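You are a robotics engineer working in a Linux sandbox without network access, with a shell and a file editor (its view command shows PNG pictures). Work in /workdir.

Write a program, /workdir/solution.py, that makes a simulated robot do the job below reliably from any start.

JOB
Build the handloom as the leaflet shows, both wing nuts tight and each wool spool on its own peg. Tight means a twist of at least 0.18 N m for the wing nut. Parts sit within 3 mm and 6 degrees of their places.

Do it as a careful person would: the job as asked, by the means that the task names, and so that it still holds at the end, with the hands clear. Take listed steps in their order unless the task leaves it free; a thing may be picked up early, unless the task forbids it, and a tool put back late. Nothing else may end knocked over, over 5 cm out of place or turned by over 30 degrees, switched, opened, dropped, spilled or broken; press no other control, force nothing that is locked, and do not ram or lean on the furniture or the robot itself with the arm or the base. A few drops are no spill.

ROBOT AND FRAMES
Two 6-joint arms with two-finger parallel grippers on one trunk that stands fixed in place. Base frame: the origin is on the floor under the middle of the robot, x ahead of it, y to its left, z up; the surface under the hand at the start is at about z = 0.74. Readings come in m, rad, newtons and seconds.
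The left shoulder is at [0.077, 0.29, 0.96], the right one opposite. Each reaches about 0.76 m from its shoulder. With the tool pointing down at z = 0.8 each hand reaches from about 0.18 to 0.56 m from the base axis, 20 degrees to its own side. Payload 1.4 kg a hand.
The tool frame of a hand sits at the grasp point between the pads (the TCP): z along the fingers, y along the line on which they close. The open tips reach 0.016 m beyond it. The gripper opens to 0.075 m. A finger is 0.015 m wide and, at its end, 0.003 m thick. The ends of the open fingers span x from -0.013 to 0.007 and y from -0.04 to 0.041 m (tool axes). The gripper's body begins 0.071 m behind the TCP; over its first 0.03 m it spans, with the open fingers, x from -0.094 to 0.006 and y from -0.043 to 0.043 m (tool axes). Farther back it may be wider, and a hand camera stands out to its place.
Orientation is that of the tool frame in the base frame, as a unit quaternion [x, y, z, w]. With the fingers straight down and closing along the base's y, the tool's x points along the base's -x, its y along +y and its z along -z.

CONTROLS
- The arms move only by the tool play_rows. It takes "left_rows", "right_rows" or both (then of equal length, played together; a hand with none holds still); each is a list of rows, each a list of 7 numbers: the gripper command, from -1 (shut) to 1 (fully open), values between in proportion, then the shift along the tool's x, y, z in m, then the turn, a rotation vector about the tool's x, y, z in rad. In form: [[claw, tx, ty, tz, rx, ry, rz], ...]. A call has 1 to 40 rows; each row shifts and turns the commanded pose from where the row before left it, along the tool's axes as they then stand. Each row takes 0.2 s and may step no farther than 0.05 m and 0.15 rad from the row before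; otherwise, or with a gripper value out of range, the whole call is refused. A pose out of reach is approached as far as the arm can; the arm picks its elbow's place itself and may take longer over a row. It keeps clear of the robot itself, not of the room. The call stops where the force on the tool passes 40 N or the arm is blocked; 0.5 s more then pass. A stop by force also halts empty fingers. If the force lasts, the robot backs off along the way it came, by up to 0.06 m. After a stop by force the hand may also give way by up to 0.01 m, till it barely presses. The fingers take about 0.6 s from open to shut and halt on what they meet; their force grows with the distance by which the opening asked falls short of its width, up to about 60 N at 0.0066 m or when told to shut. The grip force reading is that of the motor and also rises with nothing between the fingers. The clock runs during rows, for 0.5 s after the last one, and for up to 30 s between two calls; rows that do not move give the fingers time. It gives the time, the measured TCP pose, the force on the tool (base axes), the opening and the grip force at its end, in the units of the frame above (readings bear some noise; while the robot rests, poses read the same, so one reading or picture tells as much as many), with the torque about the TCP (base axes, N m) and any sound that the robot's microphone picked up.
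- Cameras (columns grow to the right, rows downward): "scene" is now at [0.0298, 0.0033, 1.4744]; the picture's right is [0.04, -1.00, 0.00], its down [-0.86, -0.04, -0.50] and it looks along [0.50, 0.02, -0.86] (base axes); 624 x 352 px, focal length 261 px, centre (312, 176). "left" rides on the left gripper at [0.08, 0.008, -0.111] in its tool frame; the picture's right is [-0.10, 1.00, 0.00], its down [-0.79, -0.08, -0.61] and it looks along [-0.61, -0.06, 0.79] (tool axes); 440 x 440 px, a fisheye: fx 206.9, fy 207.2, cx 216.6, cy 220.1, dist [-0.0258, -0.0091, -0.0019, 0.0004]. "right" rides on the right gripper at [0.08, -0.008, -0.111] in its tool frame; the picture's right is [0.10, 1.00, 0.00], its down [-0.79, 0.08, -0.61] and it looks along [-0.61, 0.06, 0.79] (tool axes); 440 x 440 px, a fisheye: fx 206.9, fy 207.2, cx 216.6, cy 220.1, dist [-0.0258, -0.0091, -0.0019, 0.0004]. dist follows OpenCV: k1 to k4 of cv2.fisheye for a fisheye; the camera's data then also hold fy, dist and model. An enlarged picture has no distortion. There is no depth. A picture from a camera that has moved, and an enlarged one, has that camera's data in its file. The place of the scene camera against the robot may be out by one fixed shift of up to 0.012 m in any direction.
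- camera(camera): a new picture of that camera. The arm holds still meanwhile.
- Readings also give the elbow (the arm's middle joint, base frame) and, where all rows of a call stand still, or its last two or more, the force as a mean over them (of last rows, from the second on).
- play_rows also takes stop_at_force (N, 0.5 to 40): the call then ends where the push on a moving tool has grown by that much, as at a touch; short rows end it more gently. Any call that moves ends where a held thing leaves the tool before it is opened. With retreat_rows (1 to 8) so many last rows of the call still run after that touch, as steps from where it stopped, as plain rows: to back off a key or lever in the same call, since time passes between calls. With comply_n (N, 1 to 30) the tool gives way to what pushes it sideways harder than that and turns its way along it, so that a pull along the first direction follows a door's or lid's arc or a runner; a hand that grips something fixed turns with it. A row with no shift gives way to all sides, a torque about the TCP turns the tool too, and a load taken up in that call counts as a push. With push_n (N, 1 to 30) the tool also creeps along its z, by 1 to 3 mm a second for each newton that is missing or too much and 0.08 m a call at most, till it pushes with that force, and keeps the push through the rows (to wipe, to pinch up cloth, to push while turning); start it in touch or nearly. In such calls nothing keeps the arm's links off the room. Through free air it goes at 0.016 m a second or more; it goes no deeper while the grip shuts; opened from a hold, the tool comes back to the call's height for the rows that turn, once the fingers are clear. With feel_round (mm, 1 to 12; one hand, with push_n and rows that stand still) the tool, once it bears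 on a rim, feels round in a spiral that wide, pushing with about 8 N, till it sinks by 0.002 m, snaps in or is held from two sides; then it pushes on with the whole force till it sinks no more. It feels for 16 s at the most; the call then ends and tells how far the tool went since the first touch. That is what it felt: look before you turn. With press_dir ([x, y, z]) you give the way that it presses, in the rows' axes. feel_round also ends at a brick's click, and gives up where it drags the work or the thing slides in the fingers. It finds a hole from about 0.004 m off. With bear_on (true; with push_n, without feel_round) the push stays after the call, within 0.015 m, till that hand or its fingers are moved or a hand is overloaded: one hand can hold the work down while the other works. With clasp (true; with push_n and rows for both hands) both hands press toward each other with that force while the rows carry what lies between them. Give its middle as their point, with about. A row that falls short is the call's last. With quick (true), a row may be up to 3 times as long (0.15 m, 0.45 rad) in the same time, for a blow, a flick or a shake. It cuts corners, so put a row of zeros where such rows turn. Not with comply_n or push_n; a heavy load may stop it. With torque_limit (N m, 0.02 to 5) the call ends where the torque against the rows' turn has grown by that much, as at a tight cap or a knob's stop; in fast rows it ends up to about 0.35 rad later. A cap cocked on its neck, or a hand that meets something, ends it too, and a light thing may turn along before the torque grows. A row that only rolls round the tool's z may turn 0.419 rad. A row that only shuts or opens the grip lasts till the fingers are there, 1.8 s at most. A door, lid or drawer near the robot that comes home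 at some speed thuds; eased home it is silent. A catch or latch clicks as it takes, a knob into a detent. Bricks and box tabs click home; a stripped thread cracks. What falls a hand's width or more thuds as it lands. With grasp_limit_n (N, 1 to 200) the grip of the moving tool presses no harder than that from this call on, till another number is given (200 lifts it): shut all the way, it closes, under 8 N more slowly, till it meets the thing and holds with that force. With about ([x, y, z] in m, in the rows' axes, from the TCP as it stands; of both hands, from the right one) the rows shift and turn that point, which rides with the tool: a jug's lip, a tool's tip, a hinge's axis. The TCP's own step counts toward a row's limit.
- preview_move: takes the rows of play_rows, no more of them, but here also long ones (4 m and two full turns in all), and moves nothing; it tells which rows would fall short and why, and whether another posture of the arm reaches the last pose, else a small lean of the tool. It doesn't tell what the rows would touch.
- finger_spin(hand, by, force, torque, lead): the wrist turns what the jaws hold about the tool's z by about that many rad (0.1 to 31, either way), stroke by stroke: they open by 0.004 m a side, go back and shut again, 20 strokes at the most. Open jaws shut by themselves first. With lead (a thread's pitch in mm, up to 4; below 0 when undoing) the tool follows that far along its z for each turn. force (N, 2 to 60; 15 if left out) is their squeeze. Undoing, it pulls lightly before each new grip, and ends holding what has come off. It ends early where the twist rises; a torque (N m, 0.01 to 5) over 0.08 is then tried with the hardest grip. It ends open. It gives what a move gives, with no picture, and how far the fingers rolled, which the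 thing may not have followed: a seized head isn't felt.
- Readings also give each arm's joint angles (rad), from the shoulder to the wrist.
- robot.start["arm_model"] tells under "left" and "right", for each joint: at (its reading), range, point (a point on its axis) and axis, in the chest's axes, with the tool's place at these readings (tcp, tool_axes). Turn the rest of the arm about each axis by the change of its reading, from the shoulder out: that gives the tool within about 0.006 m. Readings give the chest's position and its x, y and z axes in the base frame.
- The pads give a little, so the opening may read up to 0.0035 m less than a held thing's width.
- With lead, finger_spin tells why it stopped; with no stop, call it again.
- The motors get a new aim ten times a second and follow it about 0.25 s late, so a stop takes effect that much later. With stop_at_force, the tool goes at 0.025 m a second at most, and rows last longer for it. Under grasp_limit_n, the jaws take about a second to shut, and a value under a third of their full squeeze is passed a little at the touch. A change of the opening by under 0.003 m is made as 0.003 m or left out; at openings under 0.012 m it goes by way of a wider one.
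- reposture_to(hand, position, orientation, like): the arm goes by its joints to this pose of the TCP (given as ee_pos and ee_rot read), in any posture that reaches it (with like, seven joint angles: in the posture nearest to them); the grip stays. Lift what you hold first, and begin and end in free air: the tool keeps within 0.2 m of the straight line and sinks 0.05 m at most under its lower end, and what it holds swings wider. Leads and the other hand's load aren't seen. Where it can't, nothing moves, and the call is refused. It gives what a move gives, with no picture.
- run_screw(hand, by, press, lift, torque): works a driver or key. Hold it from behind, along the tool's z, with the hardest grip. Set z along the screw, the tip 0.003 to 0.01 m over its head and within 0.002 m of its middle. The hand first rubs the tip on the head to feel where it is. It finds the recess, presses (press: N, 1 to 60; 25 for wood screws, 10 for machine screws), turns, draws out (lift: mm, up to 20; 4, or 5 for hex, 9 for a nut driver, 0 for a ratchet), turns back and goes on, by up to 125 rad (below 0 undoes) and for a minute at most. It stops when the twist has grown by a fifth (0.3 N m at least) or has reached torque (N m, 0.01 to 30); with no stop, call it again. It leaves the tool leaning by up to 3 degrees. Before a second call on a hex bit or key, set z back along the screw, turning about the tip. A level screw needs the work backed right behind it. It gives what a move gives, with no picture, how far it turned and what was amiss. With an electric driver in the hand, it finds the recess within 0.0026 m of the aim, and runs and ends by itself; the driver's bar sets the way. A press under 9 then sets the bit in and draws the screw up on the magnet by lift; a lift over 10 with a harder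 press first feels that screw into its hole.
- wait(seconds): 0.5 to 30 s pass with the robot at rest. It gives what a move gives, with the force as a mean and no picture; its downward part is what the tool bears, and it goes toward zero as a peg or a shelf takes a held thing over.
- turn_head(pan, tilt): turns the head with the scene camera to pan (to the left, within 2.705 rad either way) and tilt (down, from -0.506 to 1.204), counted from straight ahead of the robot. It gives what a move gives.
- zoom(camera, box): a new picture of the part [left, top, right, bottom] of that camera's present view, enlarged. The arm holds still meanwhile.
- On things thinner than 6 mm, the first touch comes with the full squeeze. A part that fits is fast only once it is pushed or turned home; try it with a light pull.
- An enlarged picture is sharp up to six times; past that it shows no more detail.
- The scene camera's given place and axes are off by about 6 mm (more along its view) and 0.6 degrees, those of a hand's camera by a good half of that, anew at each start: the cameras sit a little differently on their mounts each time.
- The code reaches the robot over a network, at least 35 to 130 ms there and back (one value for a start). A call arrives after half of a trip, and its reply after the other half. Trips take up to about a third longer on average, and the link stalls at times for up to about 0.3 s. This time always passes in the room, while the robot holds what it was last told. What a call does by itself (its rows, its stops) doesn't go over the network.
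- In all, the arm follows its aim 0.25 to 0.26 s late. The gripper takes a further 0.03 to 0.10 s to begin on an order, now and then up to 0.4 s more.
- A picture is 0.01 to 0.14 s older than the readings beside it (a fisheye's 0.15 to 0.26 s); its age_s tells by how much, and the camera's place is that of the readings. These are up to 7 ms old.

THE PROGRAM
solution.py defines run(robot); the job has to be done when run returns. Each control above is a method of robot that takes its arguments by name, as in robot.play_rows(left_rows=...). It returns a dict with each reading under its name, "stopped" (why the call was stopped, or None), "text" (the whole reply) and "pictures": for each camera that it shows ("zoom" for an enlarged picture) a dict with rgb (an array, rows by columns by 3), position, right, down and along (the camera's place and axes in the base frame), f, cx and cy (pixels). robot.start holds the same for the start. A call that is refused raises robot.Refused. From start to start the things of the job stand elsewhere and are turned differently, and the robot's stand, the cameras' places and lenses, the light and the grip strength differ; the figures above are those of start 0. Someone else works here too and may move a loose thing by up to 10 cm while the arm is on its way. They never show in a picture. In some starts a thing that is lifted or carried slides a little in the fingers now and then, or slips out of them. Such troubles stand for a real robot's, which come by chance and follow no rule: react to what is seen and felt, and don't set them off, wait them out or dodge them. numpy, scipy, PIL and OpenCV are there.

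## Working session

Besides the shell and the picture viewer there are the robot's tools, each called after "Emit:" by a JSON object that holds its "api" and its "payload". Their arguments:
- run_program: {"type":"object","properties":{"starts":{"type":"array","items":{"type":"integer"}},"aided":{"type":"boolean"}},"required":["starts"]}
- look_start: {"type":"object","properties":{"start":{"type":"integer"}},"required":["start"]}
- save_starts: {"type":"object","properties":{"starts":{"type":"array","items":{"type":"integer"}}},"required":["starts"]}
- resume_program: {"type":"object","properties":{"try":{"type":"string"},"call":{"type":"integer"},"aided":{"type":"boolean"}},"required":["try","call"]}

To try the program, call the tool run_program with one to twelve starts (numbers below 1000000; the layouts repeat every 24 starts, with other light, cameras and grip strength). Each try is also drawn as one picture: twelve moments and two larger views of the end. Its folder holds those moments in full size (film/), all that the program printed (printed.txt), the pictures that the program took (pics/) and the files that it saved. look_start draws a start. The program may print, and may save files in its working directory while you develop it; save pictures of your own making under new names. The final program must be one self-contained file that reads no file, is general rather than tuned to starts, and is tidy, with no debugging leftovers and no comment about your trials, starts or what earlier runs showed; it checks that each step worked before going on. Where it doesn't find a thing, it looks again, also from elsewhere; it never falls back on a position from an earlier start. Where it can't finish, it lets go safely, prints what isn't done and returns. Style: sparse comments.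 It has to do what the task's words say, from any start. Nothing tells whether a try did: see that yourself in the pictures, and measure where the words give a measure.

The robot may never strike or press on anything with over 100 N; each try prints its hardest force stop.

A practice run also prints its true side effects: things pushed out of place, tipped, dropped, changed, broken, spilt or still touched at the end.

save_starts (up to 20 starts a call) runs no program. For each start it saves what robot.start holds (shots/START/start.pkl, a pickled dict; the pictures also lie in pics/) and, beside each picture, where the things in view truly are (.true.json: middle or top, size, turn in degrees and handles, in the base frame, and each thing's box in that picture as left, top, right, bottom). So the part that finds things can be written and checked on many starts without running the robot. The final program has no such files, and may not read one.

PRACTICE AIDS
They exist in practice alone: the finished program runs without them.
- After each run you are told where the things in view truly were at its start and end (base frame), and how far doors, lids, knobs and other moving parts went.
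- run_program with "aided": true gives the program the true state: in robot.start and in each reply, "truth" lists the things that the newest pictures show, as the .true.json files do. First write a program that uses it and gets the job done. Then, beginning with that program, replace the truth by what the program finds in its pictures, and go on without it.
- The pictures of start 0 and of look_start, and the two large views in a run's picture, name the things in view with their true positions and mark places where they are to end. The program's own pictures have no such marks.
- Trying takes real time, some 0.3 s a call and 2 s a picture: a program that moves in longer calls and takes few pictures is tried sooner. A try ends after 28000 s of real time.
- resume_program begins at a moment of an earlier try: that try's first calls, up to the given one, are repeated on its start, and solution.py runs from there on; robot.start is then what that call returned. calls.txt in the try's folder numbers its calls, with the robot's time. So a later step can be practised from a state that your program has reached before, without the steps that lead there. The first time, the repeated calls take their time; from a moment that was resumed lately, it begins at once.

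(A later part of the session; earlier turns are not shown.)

Emit:
{"api": "run_program", "payload": {"starts": [48,49,50,51,52,53,54,55,56,57,58,59]}}

```text
start 48: the program ran to its end; ended at 2142 s after 1362 calls; force stops 0; side effects: none; picture: runs/042_start48/film.png
truly, at the start (base frame, m): loom post middle [0.454, -0.19, 0.846], turned -90.0 degrees; forked bracket middle [0.488, 0.185, 0.756], turned -136.0 degrees; loom post middle [0.526, -0.19, 0.846], turned -90.0 degrees; forked bracket middle [0.446, 0.342, 0.756], turned 96.0 degrees; thick lower beam middle [0.528, 0.01, 0.765], turned -90.0 degrees; heddle rod middle [0.405, -0.309, 0.761], turned 0.0 degrees; dark top beam middle [0.458, 0.01, 0.762], turned -90.0 degrees; red wool spool middle [0.417, 0.285, 0.771], turned -95.0 degrees; blue wool spool middle [0.287, 0.35, 0.771], turned 112.0 degrees; cream wool spool middle [0.527, 0.345, 0.771], turned -81.0 degrees; orange wool spool middle [0.316, 0.278, 0.771], turned 155.0 degrees; wing nut middle [0.269, -0.184, 0.756], turned 97.0 degrees; wing nut middle [0.337, -0.199, 0.756], turned -147.0 degrees; loom base middle [0.33, 0.01, 0.774], turned -90.0 degrees; blue tray middle [0.405, 0.01, 0.753], turned -90.0 degrees; loom leaflet middle [0.71, 0.019, 0.873], turned -91.0 degrees
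truly, at the end (base frame, m): loom post middle [0.368, -0.089, 0.851], turned -92.0 degrees; forked bracket middle [0.351, -0.088, 0.867], turned -92.0 degrees; loom post middle [0.37, 0.11, 0.851], turned -92.0 degrees; forked bracket middle [0.353, 0.11, 0.867], turned -92.0 degrees; thick lower beam middle [0.369, 0.01, 0.799], turned -91.0 degrees; heddle rod middle [0.333, 0.011, 0.87], turned 89.0 degrees; dark top beam middle [0.37, 0.011, 0.93], turned -91.0 degrees; red wool spool middle [0.284, 0.111, 0.797], turned -71.0 degrees; blue wool spool middle [0.284, 0.045, 0.797], turned 94.0 degrees; cream wool spool middle [0.283, -0.022, 0.797], turned -146.0 degrees; orange wool spool middle [0.282, -0.088, 0.797], turned 155.0 degrees; wing nut middle [0.368, -0.089, 0.948], turned 59.0 degrees; wing nut middle [0.37, 0.109, 0.948], turned -91.0 degrees
setback with the heddle rod: the heddle rod is not in its seat
the left wing nut is tight; twist read: 0.39 N m
the right wing nut is tight; twist read: 0.36 N m
the loom is built

start 49: the program ran to its end; ended at 1050 s after 590 calls; force stops 0; side effects: none; picture: runs/042_start49/film.png
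truly, at the start (base frame, m): loom post middle [0.554, -0.29, 0.846], turned -90.0 degrees; forked bracket middle [0.589, 0.097, 0.756], turned -88.0 degrees; loom post middle [0.626, -0.29, 0.846], turned -90.0 degrees; forked bracket middle [0.584, 0.197, 0.756], turned 89.0 degrees; thick lower beam middle [0.628, -0.09, 0.765], turned -90.0 degrees; heddle rod middle [0.505, -0.409, 0.761], turned 0.0 degrees; dark top beam middle [0.558, -0.09, 0.762], turned -90.0 degrees; red wool spool middle [0.454, 0.093, 0.771], turned -155.0 degrees; blue wool spool middle [0.359, 0.108, 0.771], turned 104.0 degrees; cream wool spool middle [0.354, 0.222, 0.771], turned -59.0 degrees; orange wool spool middle [0.497, 0.256, 0.771], turned 134.0 degrees; wing nut middle [0.503, -0.32, 0.756], turned -28.0 degrees; wing nut middle [0.482, -0.51, 0.75], turned 68.0 degrees; loom base middle [0.43, -0.09, 0.774], turned -90.0 degrees; blue tray middle [0.505, -0.09, 0.753], turned -90.0 degrees
truly, at the end (base frame, m): loom post middle [0.467, 0.012, 0.851], turned -90.0 degrees; forked bracket middle [0.449, -0.188, 0.867], turned -90.0 degrees; loom post middle [0.466, -0.188, 0.851], turned -90.0 degrees; forked bracket middle [0.45, 0.012, 0.867], turned -90.0 degrees; thick lower beam middle [0.467, -0.088, 0.799], turned -90.0 degrees; heddle rod middle [0.432, -0.087, 0.87], turned 90.0 degrees; dark top beam middle [0.558, -0.09, 0.762], turned -90.0 degrees; red wool spool middle [0.454, 0.093, 0.771], turned -155.0 degrees; blue wool spool middle [0.359, 0.108, 0.771], turned 104.0 degrees; cream wool spool middle [0.354, 0.222, 0.771], turned -59.0 degrees; orange wool spool middle [0.497, 0.256, 0.771], turned 134.0 degrees; wing nut middle [0.503, -0.32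, 0.756], turned -28.0 degrees; wing nut middle [0.482, -0.51, 0.75], turned 68.0 degrees
setback with the heddle rod: the heddle rod is not in its seat
setback with the heddle rod: the rod is not where it was
setback with the heddle rod: the rod is not where it was
setback with the heddle rod: the rod is not where it was
setback with the heddle rod: no way to bring the heddle rod
setback with the heddle rod: no way to bring the heddle rod
setback with the heddle rod: no way to bring the heddle rod
setback with the heddle rod: no way to bring the heddle rod
setback with the heddle rod: no way to bring the heddle rod
setback with the heddle rod: no way to bring the heddle rod
setback with the heddle rod: no way to bring the heddle rod
setback with the heddle rod: no way to bring the heddle rod
not done: heddle rod, top beam, left wing nut, right wing nut, red spool, blue spool, cream spool, orange spool

start 50: the program ran to its end; ended at 2174 s after 1290 calls; force stops 0; side effects: none; picture: runs/042_start50/film.png
truly, at the start (base frame, m): loom post middle [0.504, -0.24, 0.846], turned -90.0 degrees; forked bracket middle [0.357, 0.291, 0.756], turned -88.0 degrees; loom post middle [0.576, -0.24, 0.846], turned -90.0 degrees; forked bracket middle [0.586, 0.277, 0.756], turned 83.0 degrees; thick lower beam middle [0.578, -0.04, 0.765], turned -90.0 degrees; heddle rod middle [0.455, -0.359, 0.761], turned 0.0 degrees; dark top beam middle [0.508, -0.04, 0.762], turned -90.0 degrees; red wool spool middle [0.559, 0.171, 0.771], turned -108.0 degrees; blue wool spool middle [0.369, 0.204, 0.771], turned 172.0 degrees; cream wool spool middle [0.453, 0.184, 0.771], turned -150.0 degrees; orange wool spool middle [0.259, 0.166, 0.765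], turned 146.0 degrees; wing nut middle [0.308, -0.284, 0.756], turned -46.0 degrees; wing nut middle [0.582, -0.308, 0.756], turned 109.0 degrees; loom base middle [0.38, -0.04, 0.774], turned -90.0 degrees; blue tray middle [0.455, -0.04, 0.753], turned -90.0 degrees
truly, at the end (base frame, m): loom post middle [0.418, -0.14, 0.851], turned -92.0 degrees; forked bracket middle [0.401, -0.14, 0.867], turned -92.0 degrees; loom post middle [0.42, 0.06, 0.851], turned -92.0 degrees; forked bracket middle [0.403, 0.06, 0.867], turned -92.0 degrees; thick lower beam middle [0.42, -0.04, 0.799], turned -91.0 degrees; heddle rod middle [0.384, -0.039, 0.87], turned 89.0 degrees; dark top beam middle [0.42, -0.039, 0.93], turned -91.0 degrees; red wool spool middle [0.335, 0.059, 0.797], turned -150.0 degrees; blue wool spool middle [0.333, -0.007, 0.797], turned -41.0 degrees; cream wool spool middle [0.333, -0.072, 0.797], turned -12.0 degrees; orange wool spool middle [0.332, -0.138, 0.797], turned -27.0 degrees; wing nut middle [0.418, -0.14, 0.948], turned 53.0 degrees; wing nut middle [0.42, 0.06, 0.948], turned 134.0 degrees
setback with the right bracket: the bracket is not where it was
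the left wing nut is tight; twist read: 0.34 N m
the right wing nut is tight; twist read: 0.48 N m
the loom is built

start 51: the program ran to its end; ended at 2717 s after 1697 calls; force stops 0; side effects: none; picture: runs/042_start51/film.png
truly, at the start (base frame, m): loom post middle [0.568, -0.154, 0.846], turned -90.0 degrees; forked bracket middle [0.55, 0.239, 0.756], turned -2.0 degrees; loom post middle [0.64, -0.154, 0.846], turned -90.0 degrees; forked bracket middle [0.64, 0.307, 0.756], turned -126.0 degrees; thick lower beam middle [0.642, 0.046, 0.765], turned -90.0 degrees; heddle rod middle [0.519, -0.273, 0.761], turned 0.0 degrees; dark top beam middle [0.572, 0.046, 0.762], turned -90.0 degrees; red wool spool middle [0.313, 0.097, 0.765], turned 169.0 degrees; blue wool spool middle [0.314, 0.33, 0.765], turned 27.0 degrees; cream wool spool middle [0.445, 0.329, 0.771], turned -63.0 degrees; orange wool spool middle [0.429, 0.264, 0.771], turned -33.0 degrees; wing nut middle [0.324, -0.123, 0.75], turned 71.0 degrees; wing nut middle [0.559, -0.225, 0.756], turned 159.0 degrees; loom base middle [0.444, 0.046, 0.774], turned -90.0 degrees; blue tray middle [0.519, 0.046, 0.753], turned -90.0 degrees
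truly, at the end (base frame, m): loom post middle [0.485, 0.146, 0.851], turned -91.0 degrees; forked bracket middle [0.468, 0.146, 0.867], turned -91.0 degrees; loom post middle [0.485, -0.054, 0.851], turned -91.0 degrees; forked bracket middle [0.468, -0.053, 0.867], turned -91.0 degrees; thick lower beam middle [0.485, 0.046, 0.799], turned -90.0 degrees; heddle rod middle [0.449, 0.046, 0.87], turned 90.0 degrees; dark top beam middle [0.486, 0.046, 0.93], turned -90.0 degrees; red wool spool middle [0.399, 0.146, 0.797], turned 117.0 degrees; blue wool spool middle [0.399, 0.078, 0.797], turned -146.0 degrees; cream wool spool middle [0.399, 0.013, 0.797], turned -4.0 degrees; orange wool spool middle [0.399, -0.053, 0.797], turned -31.0 degrees; wing nut middle [0.485, -0.054, 0.948], turned 120.0 degrees; wing nut middle [0.485, 0.146, 0.948], turned 149.0 degrees
setback with the left post: the post does not go on
setback with the heddle rod: the heddle rod is not in its seat
the left wing nut is tight; twist read: 0.38 N m
the right wing nut is tight; twist read: 0.38 N m
the loom is built

start 52: the program ran to its end; ended at 2322 s after 1472 calls; force stops 0; side effects: none; picture: runs/042_start52/film.png
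truly, at the start (base frame, m): loom post middle [0.504, -0.24, 0.846], turned -90.0 degrees; forked bracket middle [0.558, 0.16, 0.756], turned -90.0 degrees; loom post middle [0.576, -0.24, 0.846], turned -90.0 degrees; forked bracket middle [0.59, 0.229, 0.756], turned 119.0 degrees; thick lower beam middle [0.578, -0.04, 0.765], turned -90.0 degrees; heddle rod middle [0.455, -0.359, 0.761], turned 0.0 degrees; dark top beam middle [0.508, -0.04, 0.762], turned -90.0 degrees; red wool spool middle [0.363, 0.167, 0.771], turned 63.0 degrees; blue wool spool middle [0.519, 0.303, 0.771], turned -34.0 degrees; cream wool spool middle [0.378, 0.271, 0.771], turned -5.0 degrees; orange wool spool middle [0.479, 0.174, 0.771], turned 9.0 degrees; wing nut middle [0.384, -0.248, 0.756], turned 33.0 degrees; loom base middle [0.38, -0.04, 0.774], turned -90.0 degrees; blue tray middle [0.455, -0.04, 0.753], turned -90.0 degrees
truly, at the end (base frame, m): loom post middle [0.421, 0.06, 0.851], turned -92.0 degrees; forked bracket middle [0.397, -0.138, 0.867], turned -94.0 degrees; loom post middle [0.414, -0.139, 0.851], turned -94.0 degrees; forked bracket middle [0.404, 0.061, 0.867], turned -92.0 degrees; thick lower beam middle [0.418, -0.039, 0.799], turned -92.0 degrees; heddle rod middle [0.382, -0.037, 0.87], turned 88.0 degrees; dark top beam middle [0.417, -0.039, 0.93], turned -92.0 degrees; red wool spool middle [0.336, 0.063, 0.797], turned 43.0 degrees; blue wool spool middle [0.333, -0.004, 0.797], turned 78.0 degrees; cream wool spool middle [0.33, -0.07, 0.797], turned 137.0 degrees; orange wool spool middle [0.328, -0.136, 0.797], turned -19.0 degrees; wing nut middle [0.414, -0.139, 0.948], turned 128.0 degrees; wing nut middle [0.421, 0.06, 0.948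], turned 170.0 degrees
the left wing nut is tight; twist read: 0.40 N m
the right wing nut is tight; twist read: 0.36 N m
the loom is built

start 53: the program ran to its end; ended at 2216 s after 1393 calls; force stops 0; side effects: none; picture: runs/042_start53/film.png
truly, at the start (base frame, m): loom post middle [0.504, -0.19, 0.846], turned -90.0 degrees; forked bracket middle [0.507, 0.215, 0.756], turned 175.0 degrees; loom post middle [0.576, -0.19, 0.846], turned -90.0 degrees; forked bracket middle [0.367, 0.334, 0.756], turned -170.0 degrees; thick lower beam middle [0.578, 0.01, 0.765], turned -90.0 degrees; heddle rod middle [0.455, -0.309, 0.761], turned 0.0 degrees; dark top beam middle [0.508, 0.01, 0.762], turned -90.0 degrees; red wool spool middle [0.381, 0.231, 0.771], turned -159.0 degrees; blue wool spool middle [0.261, 0.204, 0.765], turned -117.0 degrees; cream wool spool middle [0.311, 0.306, 0.771], turned 180.0 degrees; orange wool spool middle [0.261, -0.05, 0.765], turned 113.0 degrees; wing nut middle [0.344, -0.176, 0.756], turned -170.0 degrees; wing nut middle [0.25, -0.176, 0.75], turned 81.0 degrees; loom base middle [0.38, 0.01, 0.774], turned -90.0 degrees; blue tray middle [0.455, 0.01, 0.753], turned -90.0 degrees
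truly, at the end (base frame, m): loom post middle [0.414, -0.087, 0.851], turned -98.0 degrees; forked bracket middle [0.397, -0.084, 0.867], turned -98.0 degrees; loom post middle [0.436, 0.111, 0.851], turned -8.0 degrees; forked bracket middle [0.419, 0.113, 0.867], turned -98.0 degrees; thick lower beam middle [0.425, 0.012, 0.799], turned -97.0 degrees; heddle rod middle [0.39, 0.017, 0.87], turned 83.0 degrees; dark top beam middle [0.426, 0.013, 0.93], turned -97.0 degrees; red wool spool middle [0.351, 0.12, 0.797], turned -97.0 degrees; blue wool spool middle [0.343, 0.054, 0.797], turned 80.0 degrees; cream wool spool middle [0.335, -0.01, 0.797], turned 39.0 degrees; orange wool spool middle [0.328, -0.077, 0.797], turned 146.0 degrees; wing nut middle [0.436, 0.111, 0.948], turned 160.0 degrees; wing nut middle [0.414, -0.087, 0.948], turned 36.0 degrees
setback with the heddle rod: the heddle rod is not in its seat
the left wing nut is tight; twist read: 0.34 N m
the right wing nut is tight; twist read: 0.44 N m
setback with the heddle rod: the heddle rod is not in its seat
setback with the red spool: the left arm fell short: stopped in row 11 (left hand): the held thing left the tool; the commanded pose is now the measured one
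the loom is built

start 54: the program ran to its end; ended at 1100 s after 600 calls; force stops 0; side effects: none; picture: runs/042_start54/film.png
truly, at the start (base frame, m): loom post middle [0.504, -0.34, 0.846], turned -90.0 degrees; forked bracket middle [0.537, 0.047, 0.756], turned 77.0 degrees; loom post middle [0.576, -0.34, 0.846], turned -90.0 degrees; forked bracket middle [0.504, 0.19, 0.756], turned -173.0 degrees; thick lower beam middle [0.578, -0.14, 0.765], turned -90.0 degrees; heddle rod middle [0.455, -0.459, 0.761], turned 0.0 degrees; dark top beam middle [0.508, -0.14, 0.762], turned -90.0 degrees; red wool spool middle [0.429, 0.193, 0.771], turned 25.0 degrees; blue wool spool middle [0.404, 0.05, 0.771], turned 157.0 degrees; cream wool spool middle [0.371, 0.117, 0.771], turned -176.0 degrees; orange wool spool middle [0.53, 0.113, 0.771], turned 81.0 degrees; wing nut middle [0.341, -0.592, 0.75], turned -123.0 degrees; wing nut middle [0.45, -0.413, 0.756], turned 127.0 degrees; loom base middle [0.38, -0.14, 0.774], turned -90.0 degrees; blue tray middle [0.455, -0.14, 0.753], turned -90.0 degrees; brass weight of 500 g middle [0.55, 0.65, 0.779], turned 90.0 degrees
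truly, at the end (base frame, m): loom post middle [0.42, -0.24, 0.851], turned -90.0 degrees; forked bracket middle [0.403, -0.24, 0.867], turned -90.0 degrees; loom post middle [0.42, -0.04, 0.851], turned -90.0 degrees; forked bracket middle [0.403, -0.04, 0.867], turned -90.0 degrees; thick lower beam middle [0.42, -0.141, 0.799], turned -90.0 degrees; heddle rod middle [0.385, -0.141, 0.87], turned 90.0 degrees; dark top beam middle [0.508, -0.14, 0.762], turned -90.0 degrees; red wool spool middle [0.429, 0.193, 0.771], turned 25.0 degrees; blue wool spool middle [0.404, 0.05, 0.771], turned 157.0 degrees; cream wool spool middle [0.371, 0.117, 0.771], turned -176.0 degrees; orange wool spool middle [0.53, 0.113, 0.771], turned 81.0 degrees; wing nut middle [0.341, -0.592, 0.75], turned -123.0 degrees; wing nut middle [0.45, -0.413, 0.756], turned 127.0 degrees
setback with the heddle rod: the heddle rod is not in its seat
setback with the heddle rod: the heddle rod is not in its seat
setback with the heddle rod: no way to bring the heddle rod
setback with the heddle rod: no way to bring the heddle rod
setback with the heddle rod: no way to bring the heddle rod
setback with the heddle rod: no way to bring the heddle rod
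setback with the heddle rod: no way to bring the heddle rod
setback with the heddle rod: no way to bring the heddle rod
setback with the heddle rod: no way to bring the heddle rod
setback with the heddle rod: no way to bring the heddle rod
setback with the heddle rod: no way to bring the heddle rod
setback with the heddle rod: no way to bring the heddle rod
not done: heddle rod, top beam, left wing nut, right wing nut, red spool, blue spool, cream spool, orange spool

start 55: the program ran to its end; ended at 2495 s after 1522 calls; force stops 0; side effects: none; picture: runs/042_start55/film.png
truly, at the start (base frame, m): loom post middle [0.504, -0.29, 0.846], turned -90.0 degrees; forked bracket middle [0.468, 0.109, 0.756], turned 73.0 degrees; loom post middle [0.576, -0.29, 0.846], turned -90.0 degrees; forked bracket middle [0.513, 0.233, 0.756], turned -144.0 degrees; thick lower beam middle [0.578, -0.09, 0.765], turned -90.0 degrees; heddle rod middle [0.455, -0.409, 0.761], turned 0.0 degrees; dark top beam middle [0.508, -0.09, 0.762], turned -90.0 degrees; red wool spool middle [0.442, 0.235, 0.771], turned -175.0 degrees; blue wool spool middle [0.306, 0.2, 0.771], turned 131.0 degrees; cream wool spool middle [0.383, 0.187, 0.771], turned 100.0 degrees; orange wool spool middle [0.323, 0.131, 0.771], turned 47.0 degrees; wing nut middle [0.304, -0.329, 0.756], turned 104.0 degrees; wing nut middle [0.539, -0.361, 0.756], turned -54.0 degrees; loom base middle [0.38, -0.09, 0.774], turned -90.0 degrees; blue tray middle [0.455, -0.09, 0.753], turned -90.0 degrees
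truly, at the end (base frame, m): loom post middle [0.421, -0.191, 0.851], turned -91.0 degrees; forked bracket middle [0.403, -0.19, 0.867], turned -91.0 degrees; loom post middle [0.421, 0.009, 0.851], turned -91.0 degrees; forked bracket middle [0.404, 0.01, 0.867], turned -91.0 degrees; thick lower beam middle [0.421, -0.09, 0.799], turned -90.0 degrees; heddle rod middle [0.385, -0.09, 0.87], turned 90.0 degrees; dark top beam middle [0.422, -0.089, 0.93], turned -90.0 degrees; red wool spool middle [0.335, 0.008, 0.797], turned -29.0 degrees; blue wool spool middle [0.334, -0.058, 0.797], turned -79.0 degrees; cream wool spool middle [0.334, -0.124, 0.797], turned -107.0 degrees; orange wool spool middle [0.334, -0.189, 0.797], turned 6.0 degrees; wing nut middle [0.421, -0.191, 0.948], turned -154.0 degrees; wing nut middle [0.421, 0.009, 0.948], turned -32.0 degrees
the left wing nut is tight; twist read: 0.40 N m
the right wing nut is tight; twist read: 0.37 N m
the loom is built

start 56: the program ran to its end; ended at 2205 s after 1376 calls; force stops 0; side effects: none; picture: runs/042_start56/film.png
truly, at the start (base frame, m): loom post middle [0.504, -0.19, 0.846], turned -90.0 degrees; forked bracket middle [0.538, 0.188, 0.756], turned -15.0 degrees; loom post middle [0.576, -0.19, 0.846], turned -90.0 degrees; forked bracket middle [0.555, 0.302, 0.756], turned -45.0 degrees; thick lower beam middle [0.562, 0.003, 0.765], turned -91.0 degrees; heddle rod middle [0.455, -0.309, 0.761], turned 0.0 degrees; dark top beam middle [0.508, 0.01, 0.762], turned -90.0 degrees; red wool spool middle [0.474, 0.257, 0.771], turned -113.0 degrees; blue wool spool middle [0.671, 0.329, 0.765], turned 142.0 degrees; cream wool spool middle [0.309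, 0.35, 0.771], turned -58.0 degrees; orange wool spool middle [0.379, 0.247, 0.771], turned -131.0 degrees; wing nut middle [0.339, -0.229, 0.756], turned 155.0 degrees; wing nut middle [0.468, -0.244, 0.756], turned 153.0 degrees; loom base middle [0.38, 0.01, 0.774], turned -90.0 degrees; blue tray middle [0.455, 0.01, 0.753], turned -90.0 degrees
truly, at the end (base frame, m): loom post middle [0.42, 0.111, 0.851], turned -93.0 degrees; forked bracket middle [0.403, 0.112, 0.867], turned -93.0 degrees; loom post middle [0.413, -0.089, 0.851], turned -93.0 degrees; forked bracket middle [0.396, -0.088, 0.867], turned -93.0 degrees; thick lower beam middle [0.416, 0.011, 0.799], turned -92.0 degrees; heddle rod middle [0.381, 0.014, 0.87], turned 88.0 degrees; dark top beam middle [0.417, 0.012, 0.93], turned -92.0 degrees; red wool spool middle [0.334, 0.113, 0.797], turned 35.0 degrees; blue wool spool middle [0.331, 0.047, 0.797], turned 107.0 degrees; cream wool spool middle [0.329, -0.019, 0.797], turned 150.0 degrees; orange wool spool middle [0.327, -0.085, 0.797], turned 35.0 degrees; wing nut middle [0.42, 0.111, 0.948], turned 157.0 degrees; wing nut middle [0.413, -0.089, 0.948], turned 142.0 degrees
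setback with the heddle rod: the heddle rod is not in its seat
the left wing nut is tight; twist read: 0.37 N m
the right wing nut is tight; twist read: 0.36 N m
the loom is built

start 57: the program ran to its end; ended at 2163 s after 1335 calls; force stops 0; side effects: none; picture: runs/042_start57/film.png
truly, at the start (base frame, m): loom post middle [0.504, -0.24, 0.846], turned -90.0 degrees; forked bracket middle [0.564, 0.297, 0.756], turned -99.0 degrees; loom post middle [0.576, -0.24, 0.846], turned -90.0 degrees; forked bracket middle [0.492, 0.277, 0.756], turned 171.0 degrees; thick lower beam middle [0.578, -0.04, 0.765], turned -90.0 degrees; heddle rod middle [0.455, -0.359, 0.761], turned 0.0 degrees; dark top beam middle [0.508, -0.04, 0.762], turned -90.0 degrees; red wool spool middle [0.314, 0.242, 0.771], turned 145.0 degrees; blue wool spool middle [0.459, 0.154, 0.771], turned -158.0 degrees; cream wool spool middle [0.433, 0.306, 0.771], turned -17.0 degrees; orange wool spool middle [0.703, 0.231, 0.765], turned 99.0 degrees; wing nut middle [0.432, -0.503, 0.75], turned -14.0 degrees; wing nut middle [0.264, -0.243, 0.75], turned -45.0 degrees; loom base middle [0.38, -0.04, 0.774], turned -90.0 degrees; blue tray middle [0.455, -0.04, 0.753], turned -90.0 degrees; loom leaflet middle [0.744, -0.039, 0.873], turned -90.0 degrees
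truly, at the end (base frame, m): loom post middle [0.418, -0.14, 0.851], turned -92.0 degrees; forked bracket middle [0.401, -0.139, 0.867], turned -92.0 degrees; loom post middle [0.42, 0.06, 0.851], turned -92.0 degrees; forked bracket middle [0.403, 0.06, 0.867], turned -92.0 degrees; thick lower beam middle [0.419, -0.039, 0.799], turned -91.0 degrees; heddle rod middle [0.383, -0.038, 0.87], turned 89.0 degrees; dark top beam middle [0.419, -0.039, 0.93], turned -90.0 degrees; red wool spool middle [0.335, 0.06, 0.797], turned -67.0 degrees; blue wool spool middle [0.333, -0.006, 0.797], turned -21.0 degrees; cream wool spool middle [0.333, -0.072, 0.797], turned 116.0 degrees; orange wool spool middle [0.332, -0.138, 0.797], turned 74.0 degrees; wing nut middle [0.42, 0.06, 0.948], turned 161.0 degrees; wing nut middle [0.418, -0.14, 0.948], turned -48.0 degrees
setback with the right bracket: something has been moved
setback with the heddle rod: the heddle rod is not in its seat
the left wing nut is tight; twist read: 0.43 N m
the right wing nut is tight; twist read: 0.34 N m
the loom is built

start 58: the program ran to its end; ended at 2864 s after 1834 calls; force stops 0; side effects: none; picture: runs/042_start58/film.png
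truly, at the start (base frame, m): loom post middle [0.454, -0.19, 0.846], turned -90.0 degrees; forked bracket middle [0.396, 0.303, 0.756], turned 2.0 degrees; loom post middle [0.526, -0.19, 0.846], turned -90.0 degrees; forked bracket middle [0.468, 0.318, 0.756], turned 175.0 degrees; thick lower beam middle [0.528, 0.01, 0.765], turned -90.0 degrees; heddle rod middle [0.405, -0.309, 0.761], turned 0.0 degrees; dark top beam middle [0.458, 0.01, 0.762], turned -90.0 degrees; red wool spool middle [0.397, 0.402, 0.765], turned -58.0 degrees; blue wool spool middle [0.269, 0.272, 0.771], turned 65.0 degrees; cream wool spool middle [0.295, 0.349, 0.771], turned 176.0 degrees; orange wool spool middle [0.536, 0.264, 0.771], turned 147.0 degrees; wing nut middle [0.295, -0.214, 0.756], turned -175.0 degrees; wing nut middle [0.207, -0.234, 0.75], turned -68.0 degrees; loom base middle [0.33, 0.01, 0.774], turned -90.0 degrees; blue tray middle [0.405, 0.01, 0.753], turned -90.0 degrees; loom leaflet middle [0.708, 0.027, 0.873], turned -90.0 degrees
truly, at the end (base frame, m): loom post middle [0.364, -0.089, 0.851], turned -94.0 degrees; forked bracket middle [0.347, -0.087, 0.867], turned -94.0 degrees; loom post middle [0.372, 0.111, 0.851], turned -93.0 degrees; forked bracket middle [0.355, 0.111, 0.867], turned -93.0 degrees; thick lower beam middle [0.368, 0.011, 0.799], turned -92.0 degrees; heddle rod middle [0.333, 0.012, 0.87], turned 88.0 degrees; dark top beam middle [0.369, 0.012, 0.93], turned -92.0 degrees; red wool spool middle [0.286, 0.113, 0.797], turned 83.0 degrees; blue wool spool middle [0.197, 0.226, 0.758], turned -147.0 degrees; cream wool spool middle [0.281, -0.019, 0.797], turned 45.0 degrees; orange wool spool middle [0.278, -0.085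, 0.797], turned 93.0 degrees; wing nut middle [0.372, 0.111, 0.948], turned -96.0 degrees; wing nut middle [0.364, -0.089, 0.948], turned -17.0 degrees
setback with the heddle rod: the base is not to be seen
setback with the heddle rod: the heddle rod is not in its seat
the left wing nut is tight; twist read: 0.52 N m
setback with the right wing nut: the nut does not come tight
setback with the heddle rod: the heddle rod is not in its seat
the right wing nut is tight; twist read: 0.35 N m
setback with the blue spool: the right arm fell short: stopped in row 14 (right hand): the held thing left the tool; the commanded pose is now the measured one
setback with the blue spool: the blue spool is not where it was
setback with the blue spool: no room for the fingers at the blue spool
setback with the blue spool: no way to bring the blue spool
setback with the blue spool: no way to bring the blue spool
setback with the blue spool: no way to bring the blue spool
setback with the blue spool: no way to bring the blue spool
setback with the blue spool: no way to bring the blue spool
setback with the blue spool: no way to bring the blue spool
setback with the blue spool: no way to bring the blue spool
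setback with the blue spool: no way to bring the blue spool
setback with the blue spool: no way to bring the blue spool
not done: blue spool

start 59: the program ran to its end; ended at 2190 s after 1474 calls; force stops 0; side effects: none; picture: runs/042_start59/film.png
truly, at the start (base frame, m): loom post middle [0.554, -0.29, 0.846], turned -90.0 degrees; forked bracket middle [0.58, 0.107, 0.756], turned -30.0 degrees; loom post middle [0.626, -0.29, 0.846], turned -90.0 degrees; forked bracket middle [0.566, 0.246, 0.756], turned -78.0 degrees; thick lower beam middle [0.628, -0.09, 0.765], turned -90.0 degrees; heddle rod middle [0.505, -0.409, 0.761], turned 0.0 degrees; dark top beam middle [0.558, -0.09, 0.762], turned -90.0 degrees; red wool spool middle [0.505, 0.131, 0.771], turned 28.0 degrees; blue wool spool middle [0.42, 0.083, 0.771], turned -118.0 degrees; cream wool spool middle [0.427, 0.18, 0.771], turned -146.0 degrees; orange wool spool middle [0.704, 0.215, 0.765], turned 32.0 degrees; wing nut middle [0.478, -0.368, 0.756], turned 3.0 degrees; wing nut middle [0.401, -0.517, 0.75], turned -41.0 degrees; loom base middle [0.43, -0.09, 0.774], turned -90.0 degrees; blue tray middle [0.505, -0.09, 0.753], turned -90.0 degrees
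truly, at the end (base frame, m): loom post middle [0.468, -0.19, 0.851], turned -92.0 degrees; forked bracket middle [0.453, 0.01, 0.867], turned -92.0 degrees; loom post middle [0.471, 0.01, 0.851], turned -92.0 degrees; forked bracket middle [0.451, -0.189, 0.867], turned -92.0 degrees; thick lower beam middle [0.47, -0.089, 0.799], turned -91.0 degrees; heddle rod middle [0.433, -0.09, 0.87], turned 89.0 degrees; dark top beam middle [0.469, -0.089, 0.93], turned -90.0 degrees; red wool spool middle [0.385, 0.011, 0.797], turned 65.0 degrees; blue wool spool middle [0.383, -0.056, 0.797], turned -30.0 degrees; cream wool spool middle [0.383, -0.122, 0.797], turned -159.0 degrees; orange wool spool middle [0.382, -0.188, 0.797], turned 68.0 degrees; wing nut middle [0.468, -0.19, 0.948], turned 129.0 degrees; wing nut middle [0.471, 0.01, 0.948], turned -46.0 degrees
truly, parts that move: teal sweet box right lid wing turns from 90 (shut) to 0 (open) degrees: 0 at the start, 0 to 0 on the way, 0 at the end
setback with the heddle rod: the heddle rod is not in its seat
the left wing nut is tight; twist read: 0.35 N m
the right wing nut is tight; twist read: 0.33 N m
the loom is built
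```

```bash
cd /workdir; ls runs/042_start54/pics | wc -l; ls runs/042_start54/pics | grep png | tail -130 | tr '\n' ' ' | sed 's/.png//g' | cut -c1-1800; echo; awk '$1>380 && $1<530' runs/042_start54/calls.txt | awk '{printf "%s:%s ", $1, substr($4,1,4)}'
```

```text
802
468_zoom 469_zoom 471_right 472_zoom 473_zoom 474_zoom 476_right 477_zoom 478_zoom 479_zoom 484_right 485_zoom 486_zoom 490_scene 491_zoom 492_zoom 493_zoom 494_zoom 495_zoom 496_zoom 500_right 501_zoom 502_zoom 504_right 505_zoom 506_zoom 508_right 509_zoom 510_zoom 512_right 513_zoom 514_zoom 516_right 517_zoom 518_zoom 519_zoom 525_right 526_zoom 527_zoom 530_scene 531_zoom 532_zoom 533_zoom 534_zoom 535_zoom 536_zoom 537_scene 538_zoom 539_zoom 540_zoom 541_zoom 542_zoom 543_zoom 545_right 546_zoom 551_left 552_zoom 556_right 557_zoom 563_left 564_zoom 569_right 570_zoom 574_left 575_zoom 580_right 581_zoom 584_scene 585_zoom 586_zoom 587_zoom 588_zoom 589_zoom 590_zoom 591_scene 592_zoom 593_zoom 594_zoom 595_zoom 596_zoom 597_zoom 598_scene 599_zoom 600_zoom 601_zoom 602_zoom 603_zoom 604_zoom 605_scene 606_zoom 607_zoom 608_zoom 609_zoom 610_zoom 611_zoom 612_scene 613_zoom 614_zoom 615_zoom 616_zoom 617_zoom 618_zoom 619_scene 620_zoom 621_zoom 622_zoom 623_zoom 624_zoom 625_zoom 626_scene 627_zoom 628_zoom 629_zoom 630_zoom 631_zoom 632_zoom 633_scene 634_zoom 635_zoom 636_zoom 637_zoom 638_zoom 639_zoom 640_scene 641_zoom 642_zoom 643_zoom 644_zoom 645_zoom 646_zoom 

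381:play 382:play 383:came 384:zoom 385:zoom 386:play 387:came 388:zoom 389:zoom 390:play 391:came 392:zoom 393:zoom 394:play 395:came 396:zoom 397:zoom 398:play 399:play 400:came 401:zoom 402:zoom 403:play 404:play 405:came 406:zoom 407:zoom 408:zoom 409:play 410:came 411:zoom 412:zoom 413:zoom 414:play 415:came 416:zoom 417:zoom 418:zoom 419:play 420:came 421:zoom 422:zoom 423:zoom 424:play 425:came 426:zoom 427:zoom 428:zoom 429:play 430:came 431:zoom 432:zoom 433:zoom 434:play 435:came 436:zoom 437:zoom 438:zoom 439:play 440:play 441:play 442:play 443:came 444:zoom 445:zoom 446:play 447:repo 448:came 449:zoom 450:zoom 451:zoom 452:zoom 453:zoom 454:zoom 455:play 456:play 457:play 458:came 459:zoom 460:zoom 461:play 462:came 463:zoom 464:zoom 465:play 466:came 467:zoom 468:zoom 469:play 470:came 471:zoom 472:zoom 473:play 474:came 475:zoom 476:zoom 477:zoom 478:play 479:play 480:play 481:play 482:came 483:zoom 484:zoom 485:play 486:repo 487:came 488:zoom 489:zoom 490:zoom 491:zoom 492:zoom 493:zoom 494:came 495:zoom 496:zoom 497:zoom 498:zoom 499:zoom 500:zoom 501:play 502:came 503:zoom 504:play 505:repo 506:play 507:came 508:zoom 509:play 510:repo 511:play 512:came 513:zoom 514:play 515:repo 516:play 517:play 518:came 519:zoom 520:play 521:play 522:repo 523:play 524:came 525:zoom 526:play 527:repo 528:play 529:came 
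```

View /workdir/runs/042_start54/film.png

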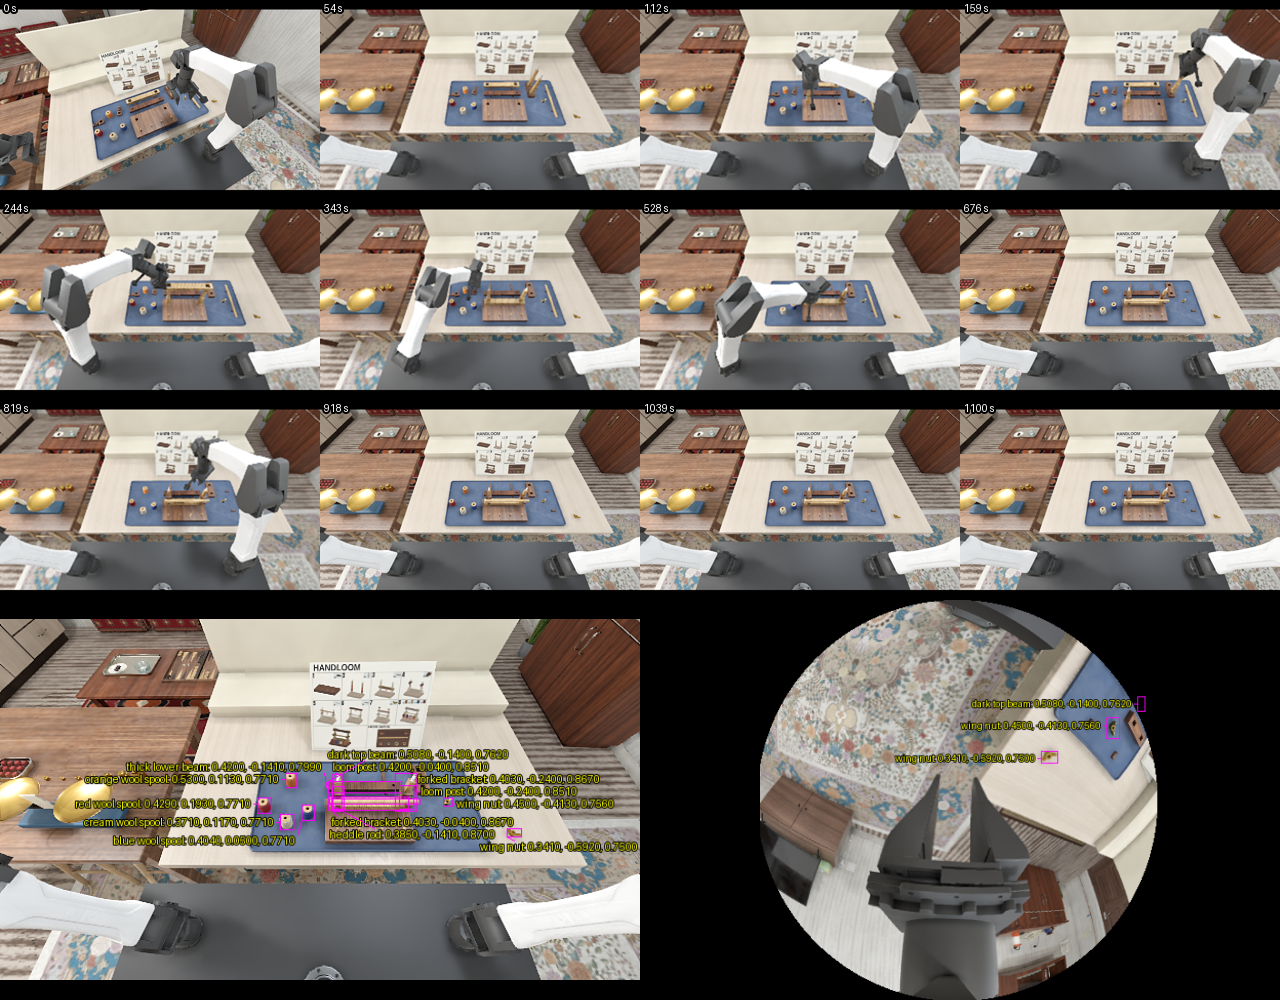

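```bash
cd /workdir; ls; wc -l src/*; cat mk.sh
```

```text
L
__pycache__
crop.py
dev.py
dimfit.py
hook.py
kin.py
mk.sh
mont.py
mos
mosaic.py
old
pics
py
runs
shots
solution.py
src
start0
tab.py
tools
v
x
   187 src/a_geom.py
    85 src/b_kit.py
   285 src/c_vision.py
   260 src/d_arm.py
   150 src/e_plan.py
   143 src/f_parts.py
   249 src/g_survey.py
   224 src/h_cell.py
   306 src/i_job.py
   230 src/j_job.py
  2119 total
#!/bin/bash
# mk.sh experiment.py: solution.py = src + hooks + experiment;  mk.sh: the release build
cd /workdir
if [ -n "$1" ]; then cat src/*.py hook.py $1 > solution.py; else cat src/*.py | grep -vE '^ *(self|Scene)\.note\(|# dev$' > solution.py; fi
python3 -m py_compile solution.py && wc -l solution.py
```

```bash
cd /workdir; cat src/j_job.py
```

```text
# ---------------------------------------------------------------- the wing nuts, and the job as a whole

NUT_GRIPS = np.array([grip((0, 0, 12), 0, lean) for lean in (10, 20, 30, 40, 50, 60)])
NUT_GAP, NOTCH = 0.056, 5 * DEG
SNUG, FIRM, TIGHT = 0.13, 0.22, 0.33  # N m, with room for the error of the reading


def turns_to_go(nut):
    return (nut.local[2, 3] - NUT_SEAT) / PITCH


class Job(Handler):
    @property
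    def troubles(self):
        """What a step may fail with: a check, a refused call, or a fit or plan with nothing to go on."""
        return Setback, self.robot.Refused, ValueError, IndexError, StopIteration

    def wrench(self, nut):
        """By arm, heading and lean: what a notch of a stroke on the nut is worth there, and the way in."""
        grips = Grasps(nut.shape, NUT_GRIPS, np.full(len(NUT_GRIPS), NUT_GAP - SPARE), None)
        cost, way = np.swapaxes([self.costs(arm, nut, grips, pose(nut.p) @ yaws(72), MM) for arm in self.arms], 0, 1)
        if not np.isfinite(cost.min()):
            raise Setback("no hand can turn the nut")
        return 1 - (cost - np.sort(cost.min((0, 2)))[8]).clip(-0.3, None) / 1.2, way

    def next_stroke(self, nut, worth, last, snug):
        """Arm, lean, first heading and notches of the best stroke; a snug nut is gripped by its wing tips."""
        strokes = []
        for quarter in (1, 3) if snug else range(4):
            heading = yaw_of(nut.T) + quarter * np.pi / 2
            gain = np.cumsum(worth[:, (round(heading / NOTCH) - np.arange(38)) % 72], 1)[:, 2:]
            if snug:
                gain = np.minimum(gain, 8) + 0.01 * gain
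            if last:
                gain[last[0], :, last[1]] += 5 - 4 * snug
            side, notches, lean = np.unravel_index(gain.argmax(), gain.shape)
            strokes.append((gain.max(), side, lean, heading, notches + 2))
        if np.isfinite(max(strokes)[0]):
            return max(strokes)[1:]
        if not snug:
            raise Setback("no hand can turn the nut")
        return self.next_stroke(nut, worth, last, False)

    def surround(self, arm, nut, grasp, way, swing, wary):
        """Bring the open fingers round a nut on its stud: by a swing about it if one is given, else from outside."""
        def at(distance):
            return backed(pose(nut.p) @ grasp, way, distance)

        def look(wary=False):
            self.look(arm, [nut.corners()], nut, spread(0.3, 0.7, 0.1, 4), wary)
            axis = apply(self.base.T, nut.slot.seats[0, :3, 3])
            nut.T = pose(np.r_[axis[:2], nut.p[2]], yaw=yaw_of(nut.T))

        if swing is None:
            self.travel(arm, at(BACK_OFF), NUT_GAP)
        else:
            arm.arrive(arm.postures(turned(EZ, np.linspace(-swing, 0, int(abs(swing) / 0.1) + 2), nut.p) @ at(0)))
        look(wary)
        miss = between(at(0) @ pose(PAD), arm.tool.T @ pose(PAD))
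        self.note("  round", miss[:3], "%.0f" % (miss[5] / DEG))
        if norm(miss[:3]) > 2.5 * MM:
            back = (at(0.014) - at(0))[:3, 3]
            if swing is None:
                self.steer(arm, lambda: at(0.022), back, lambda: [PAD], 2.5 * MM, look)
            self.steer(arm, lambda: at(0), back, lambda: [PAD], 2 * MM, look)

    def stroke(self, arm, nut, notches, snug):
        """Grip the nut and turn it, in short steps near the beam; gives the greatest twist and whether it stalled."""
        arm.jaws(0, rows=3, grasp_limit_n=200)
        if arm.gap < 10 * MM:
            raise Setback("the nut is not in the fingers")
        to_go, start, gap, idle = turns_to_go(nut), arm.tool.T, arm.gap, nut.idle_twists[arm.side]
        done, twists, stalled = 0, [0.0], False
        while done < notches and not stalled:
            more = min(notches - done, notches if to_go > 2 else 1 if snug else 2)
            # Bearing down starts the thread, and at the end keeps the loom from turning along.
            press = 6 * MM if snug else 3 * MM * (to_go > 5.5)
            self.swing(arm, nut, start, (done + np.arange(1, more + 1)) * NOTCH, press)
            done += more
            twists.append(arm.twist - np.median(idle))
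            if len(idle) < 12 and to_go > 2 and twists[-1] < TIGHT:
                idle.append(arm.twist)
            snug = snug or twists[-1] > SNUG
            stalled = twists[-1] > TIGHT or min(twists[-4:]) > SNUG or 0.03 < arm.gap < gap - 0.5 * MM
        turn = between(start, arm.tool.T)[5]
        nut.T = raised(turned(EZ, turn, nut.p) @ nut.T, turn / (2 * np.pi) * PITCH)
        self.note("stroke", arm.side, "n %d turn %.0f to go %.1f gap %.1f %.1f idle %.2f" % (notches, turn / DEG, to_go, gap * 1e3, arm.gap * 1e3, np.median(idle)), np.round(twists[1:], 2).tolist())
        arm.unclamp(NUT_GAP)
        return max(twists), stalled

    def screw(self, nut):
        """Turn a nut down its stud till it is tight; with the first, halt once on the way to check the rod."""
        worth, ways = self.wrench(nut)
        halt = turns_to_go(nut) > 2.5 and not any(part.tight for part in self.parts)
        arm = last = None
        snug, tight, stalls = False, False, []
        for _ in range(90):
            side, lean, heading, notches = self.next_stroke(nut, worth, last, snug)
            swing = None
            if last == (side, lean):
                now = yaw_of(arm.tool.T @ inv(NUT_GRIPS[lean]))
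                swing = (heading - now + 0.5) % (2 * np.pi) - 0.5
                passed = np.rint(np.linspace(now, now + swing, 72) / NOTCH).astype(int)[2:] % 72
                if worth[side, passed, lean].min() < -3:
                    swing = None
            arm, last = self.arms[side], (side, lean)
            way = ways[side, round(heading / NOTCH) % 72, lean]
            self.surround(arm, nut, pose(yaw=heading) @ NUT_GRIPS[lean], way, swing, snug)
            across = abs(wrap(heading - yaw_of(nut.T), np.pi))
            self.note("  heading %.0f lean %d across %.0f" % (heading / DEG, lean, across / DEG))
            if 15 * DEG < across < 82 * DEG:
                continue
            twist, stalled = self.stroke(arm, nut, notches, snug)
            to_go = turns_to_go(nut)
            snug = snug or (to_go < 1.6 and twist > SNUG)
            stalls = stalls + [twist] if stalled else []
            tight = twist > TIGHT or sum(t > FIRM for t in stalls) > 1
            if len(stalls) > 3 or (tight and to_go < 0.8) or (halt and to_go < 1.4 and not stalled):
                break
        self.withdraw(arm)
        self.inspect(arm, nut, True)
        nut.tight = tight and turns_to_go(nut) < 1.6
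        self.doubt_rod()
        if nut.tight:
            print("the %s is tight; twist read: %.2f N m" % (nut.slot.name, max(stalls)))
        elif not (halt and turns_to_go(nut) < 2.5):
            raise Setback("the nut does not come tight")

    def doubt_rod(self):
        slot = next(slot for slot in self.slots if slot.kind.name == "rod")
        if any(part.tight for part in self.parts):
            slot.seats[:, 1, 3] = 0
        if slot.part:
            self.seat(slot.part, slot)
            slot.part.doubted = True

    def recover(self):
        """After a setback: see what the hands still hold, draw them out and go over the table again."""
        for arm in self.arms:
            if arm.held:
                arm.jaws(0)
            if arm.held and arm.gap < EMPTY:
                self.lose(arm.held)
                arm.held = arm.bound = None
            if arm.bound:
                self.let_go(arm)
            elif not arm.held and arm.claw == -1 and arm.gap > EMPTY:
                arm.unclamp(arm.gap + SPARE)
        self.survey()

    def work_on(self, slot):
        """Take the next step towards filling a slot."""
        def at_hand():
            return any(map(slot.suits, self.parts))

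        holder = next((arm for arm in self.arms if arm.held), None)
        if holder and slot.suits(holder.held) and not slot.part:
            self.deliver(holder, slot)
        elif holder:
            self.set_down(holder)
        elif slot.part and slot.part.doubted:
            self.verify(slot)
        elif slot.part:
            self.screw(slot.part)
        elif at_hand():
            self.fetch(slot)
        else:
            self.survey()
            if not at_hand() and slot.setbacks % 2:
                self.verify(slot)
            if not at_hand() and not slot.part:
                self.scout(at_hand)
                if not at_hand():
                    raise Setback("the %s is not to be found" % slot.name)

    def prepare(self):
        for arm in self.arms:
            with contextlib.suppress(self.robot.Refused):
                arm.go_home()
        self.robot.turn_head(pan=0.0, tilt=1.04)

    def undone(self):
        return [slot for slot in self.slots if not slot.done()]

    def build(self):
        """Work through the leaflet's steps, and go over the finished loom once more."""
        for _ in range(200):
            slots = self.undone() or self.slots[-1:]
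            slot = min(slots, key=lambda s: s.setbacks // 4) if slots[0].kind.name == "spool" else slots[0]
            untried = [arm for arm in self.arms if not arm.toured]
            try:
                self.note("step", slot.name)
                if self.stale or slot.done():
                    self.recover()
                    if not self.undone():
                        return
                elif untried:
                    self.tour(untried[-1])
                else:
                    self.work_on(slot)
            except self.troubles as why:
                self.note("SETBACK", slot.name, why)
                print("setback with the %s: %s" % (slot.name, why))
                self.stale, slot.setbacks = True, slot.setbacks + 1
                if slot.setbacks > 11:
                    return

    def stand_down(self):
        """Leave nothing in the hands, and draw them clear."""
        for step, arm in itertools.product((self.set_down, self.put_back, self.park), self.arms):
            try:
                if arm.bound:
                    self.let_go(arm)
                if arm.held or step == self.park:
                    step(arm)
            except self.troubles as why:
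                print("setback while standing down:", why)


def run(robot):
    job = Job(robot)
    job.prepare()
    job.build()
    if job.undone():
        job.stand_down()
        print("not done:", ", ".join(slot.name for slot in job.undone()))
    else:
        print("the loom is built")
```

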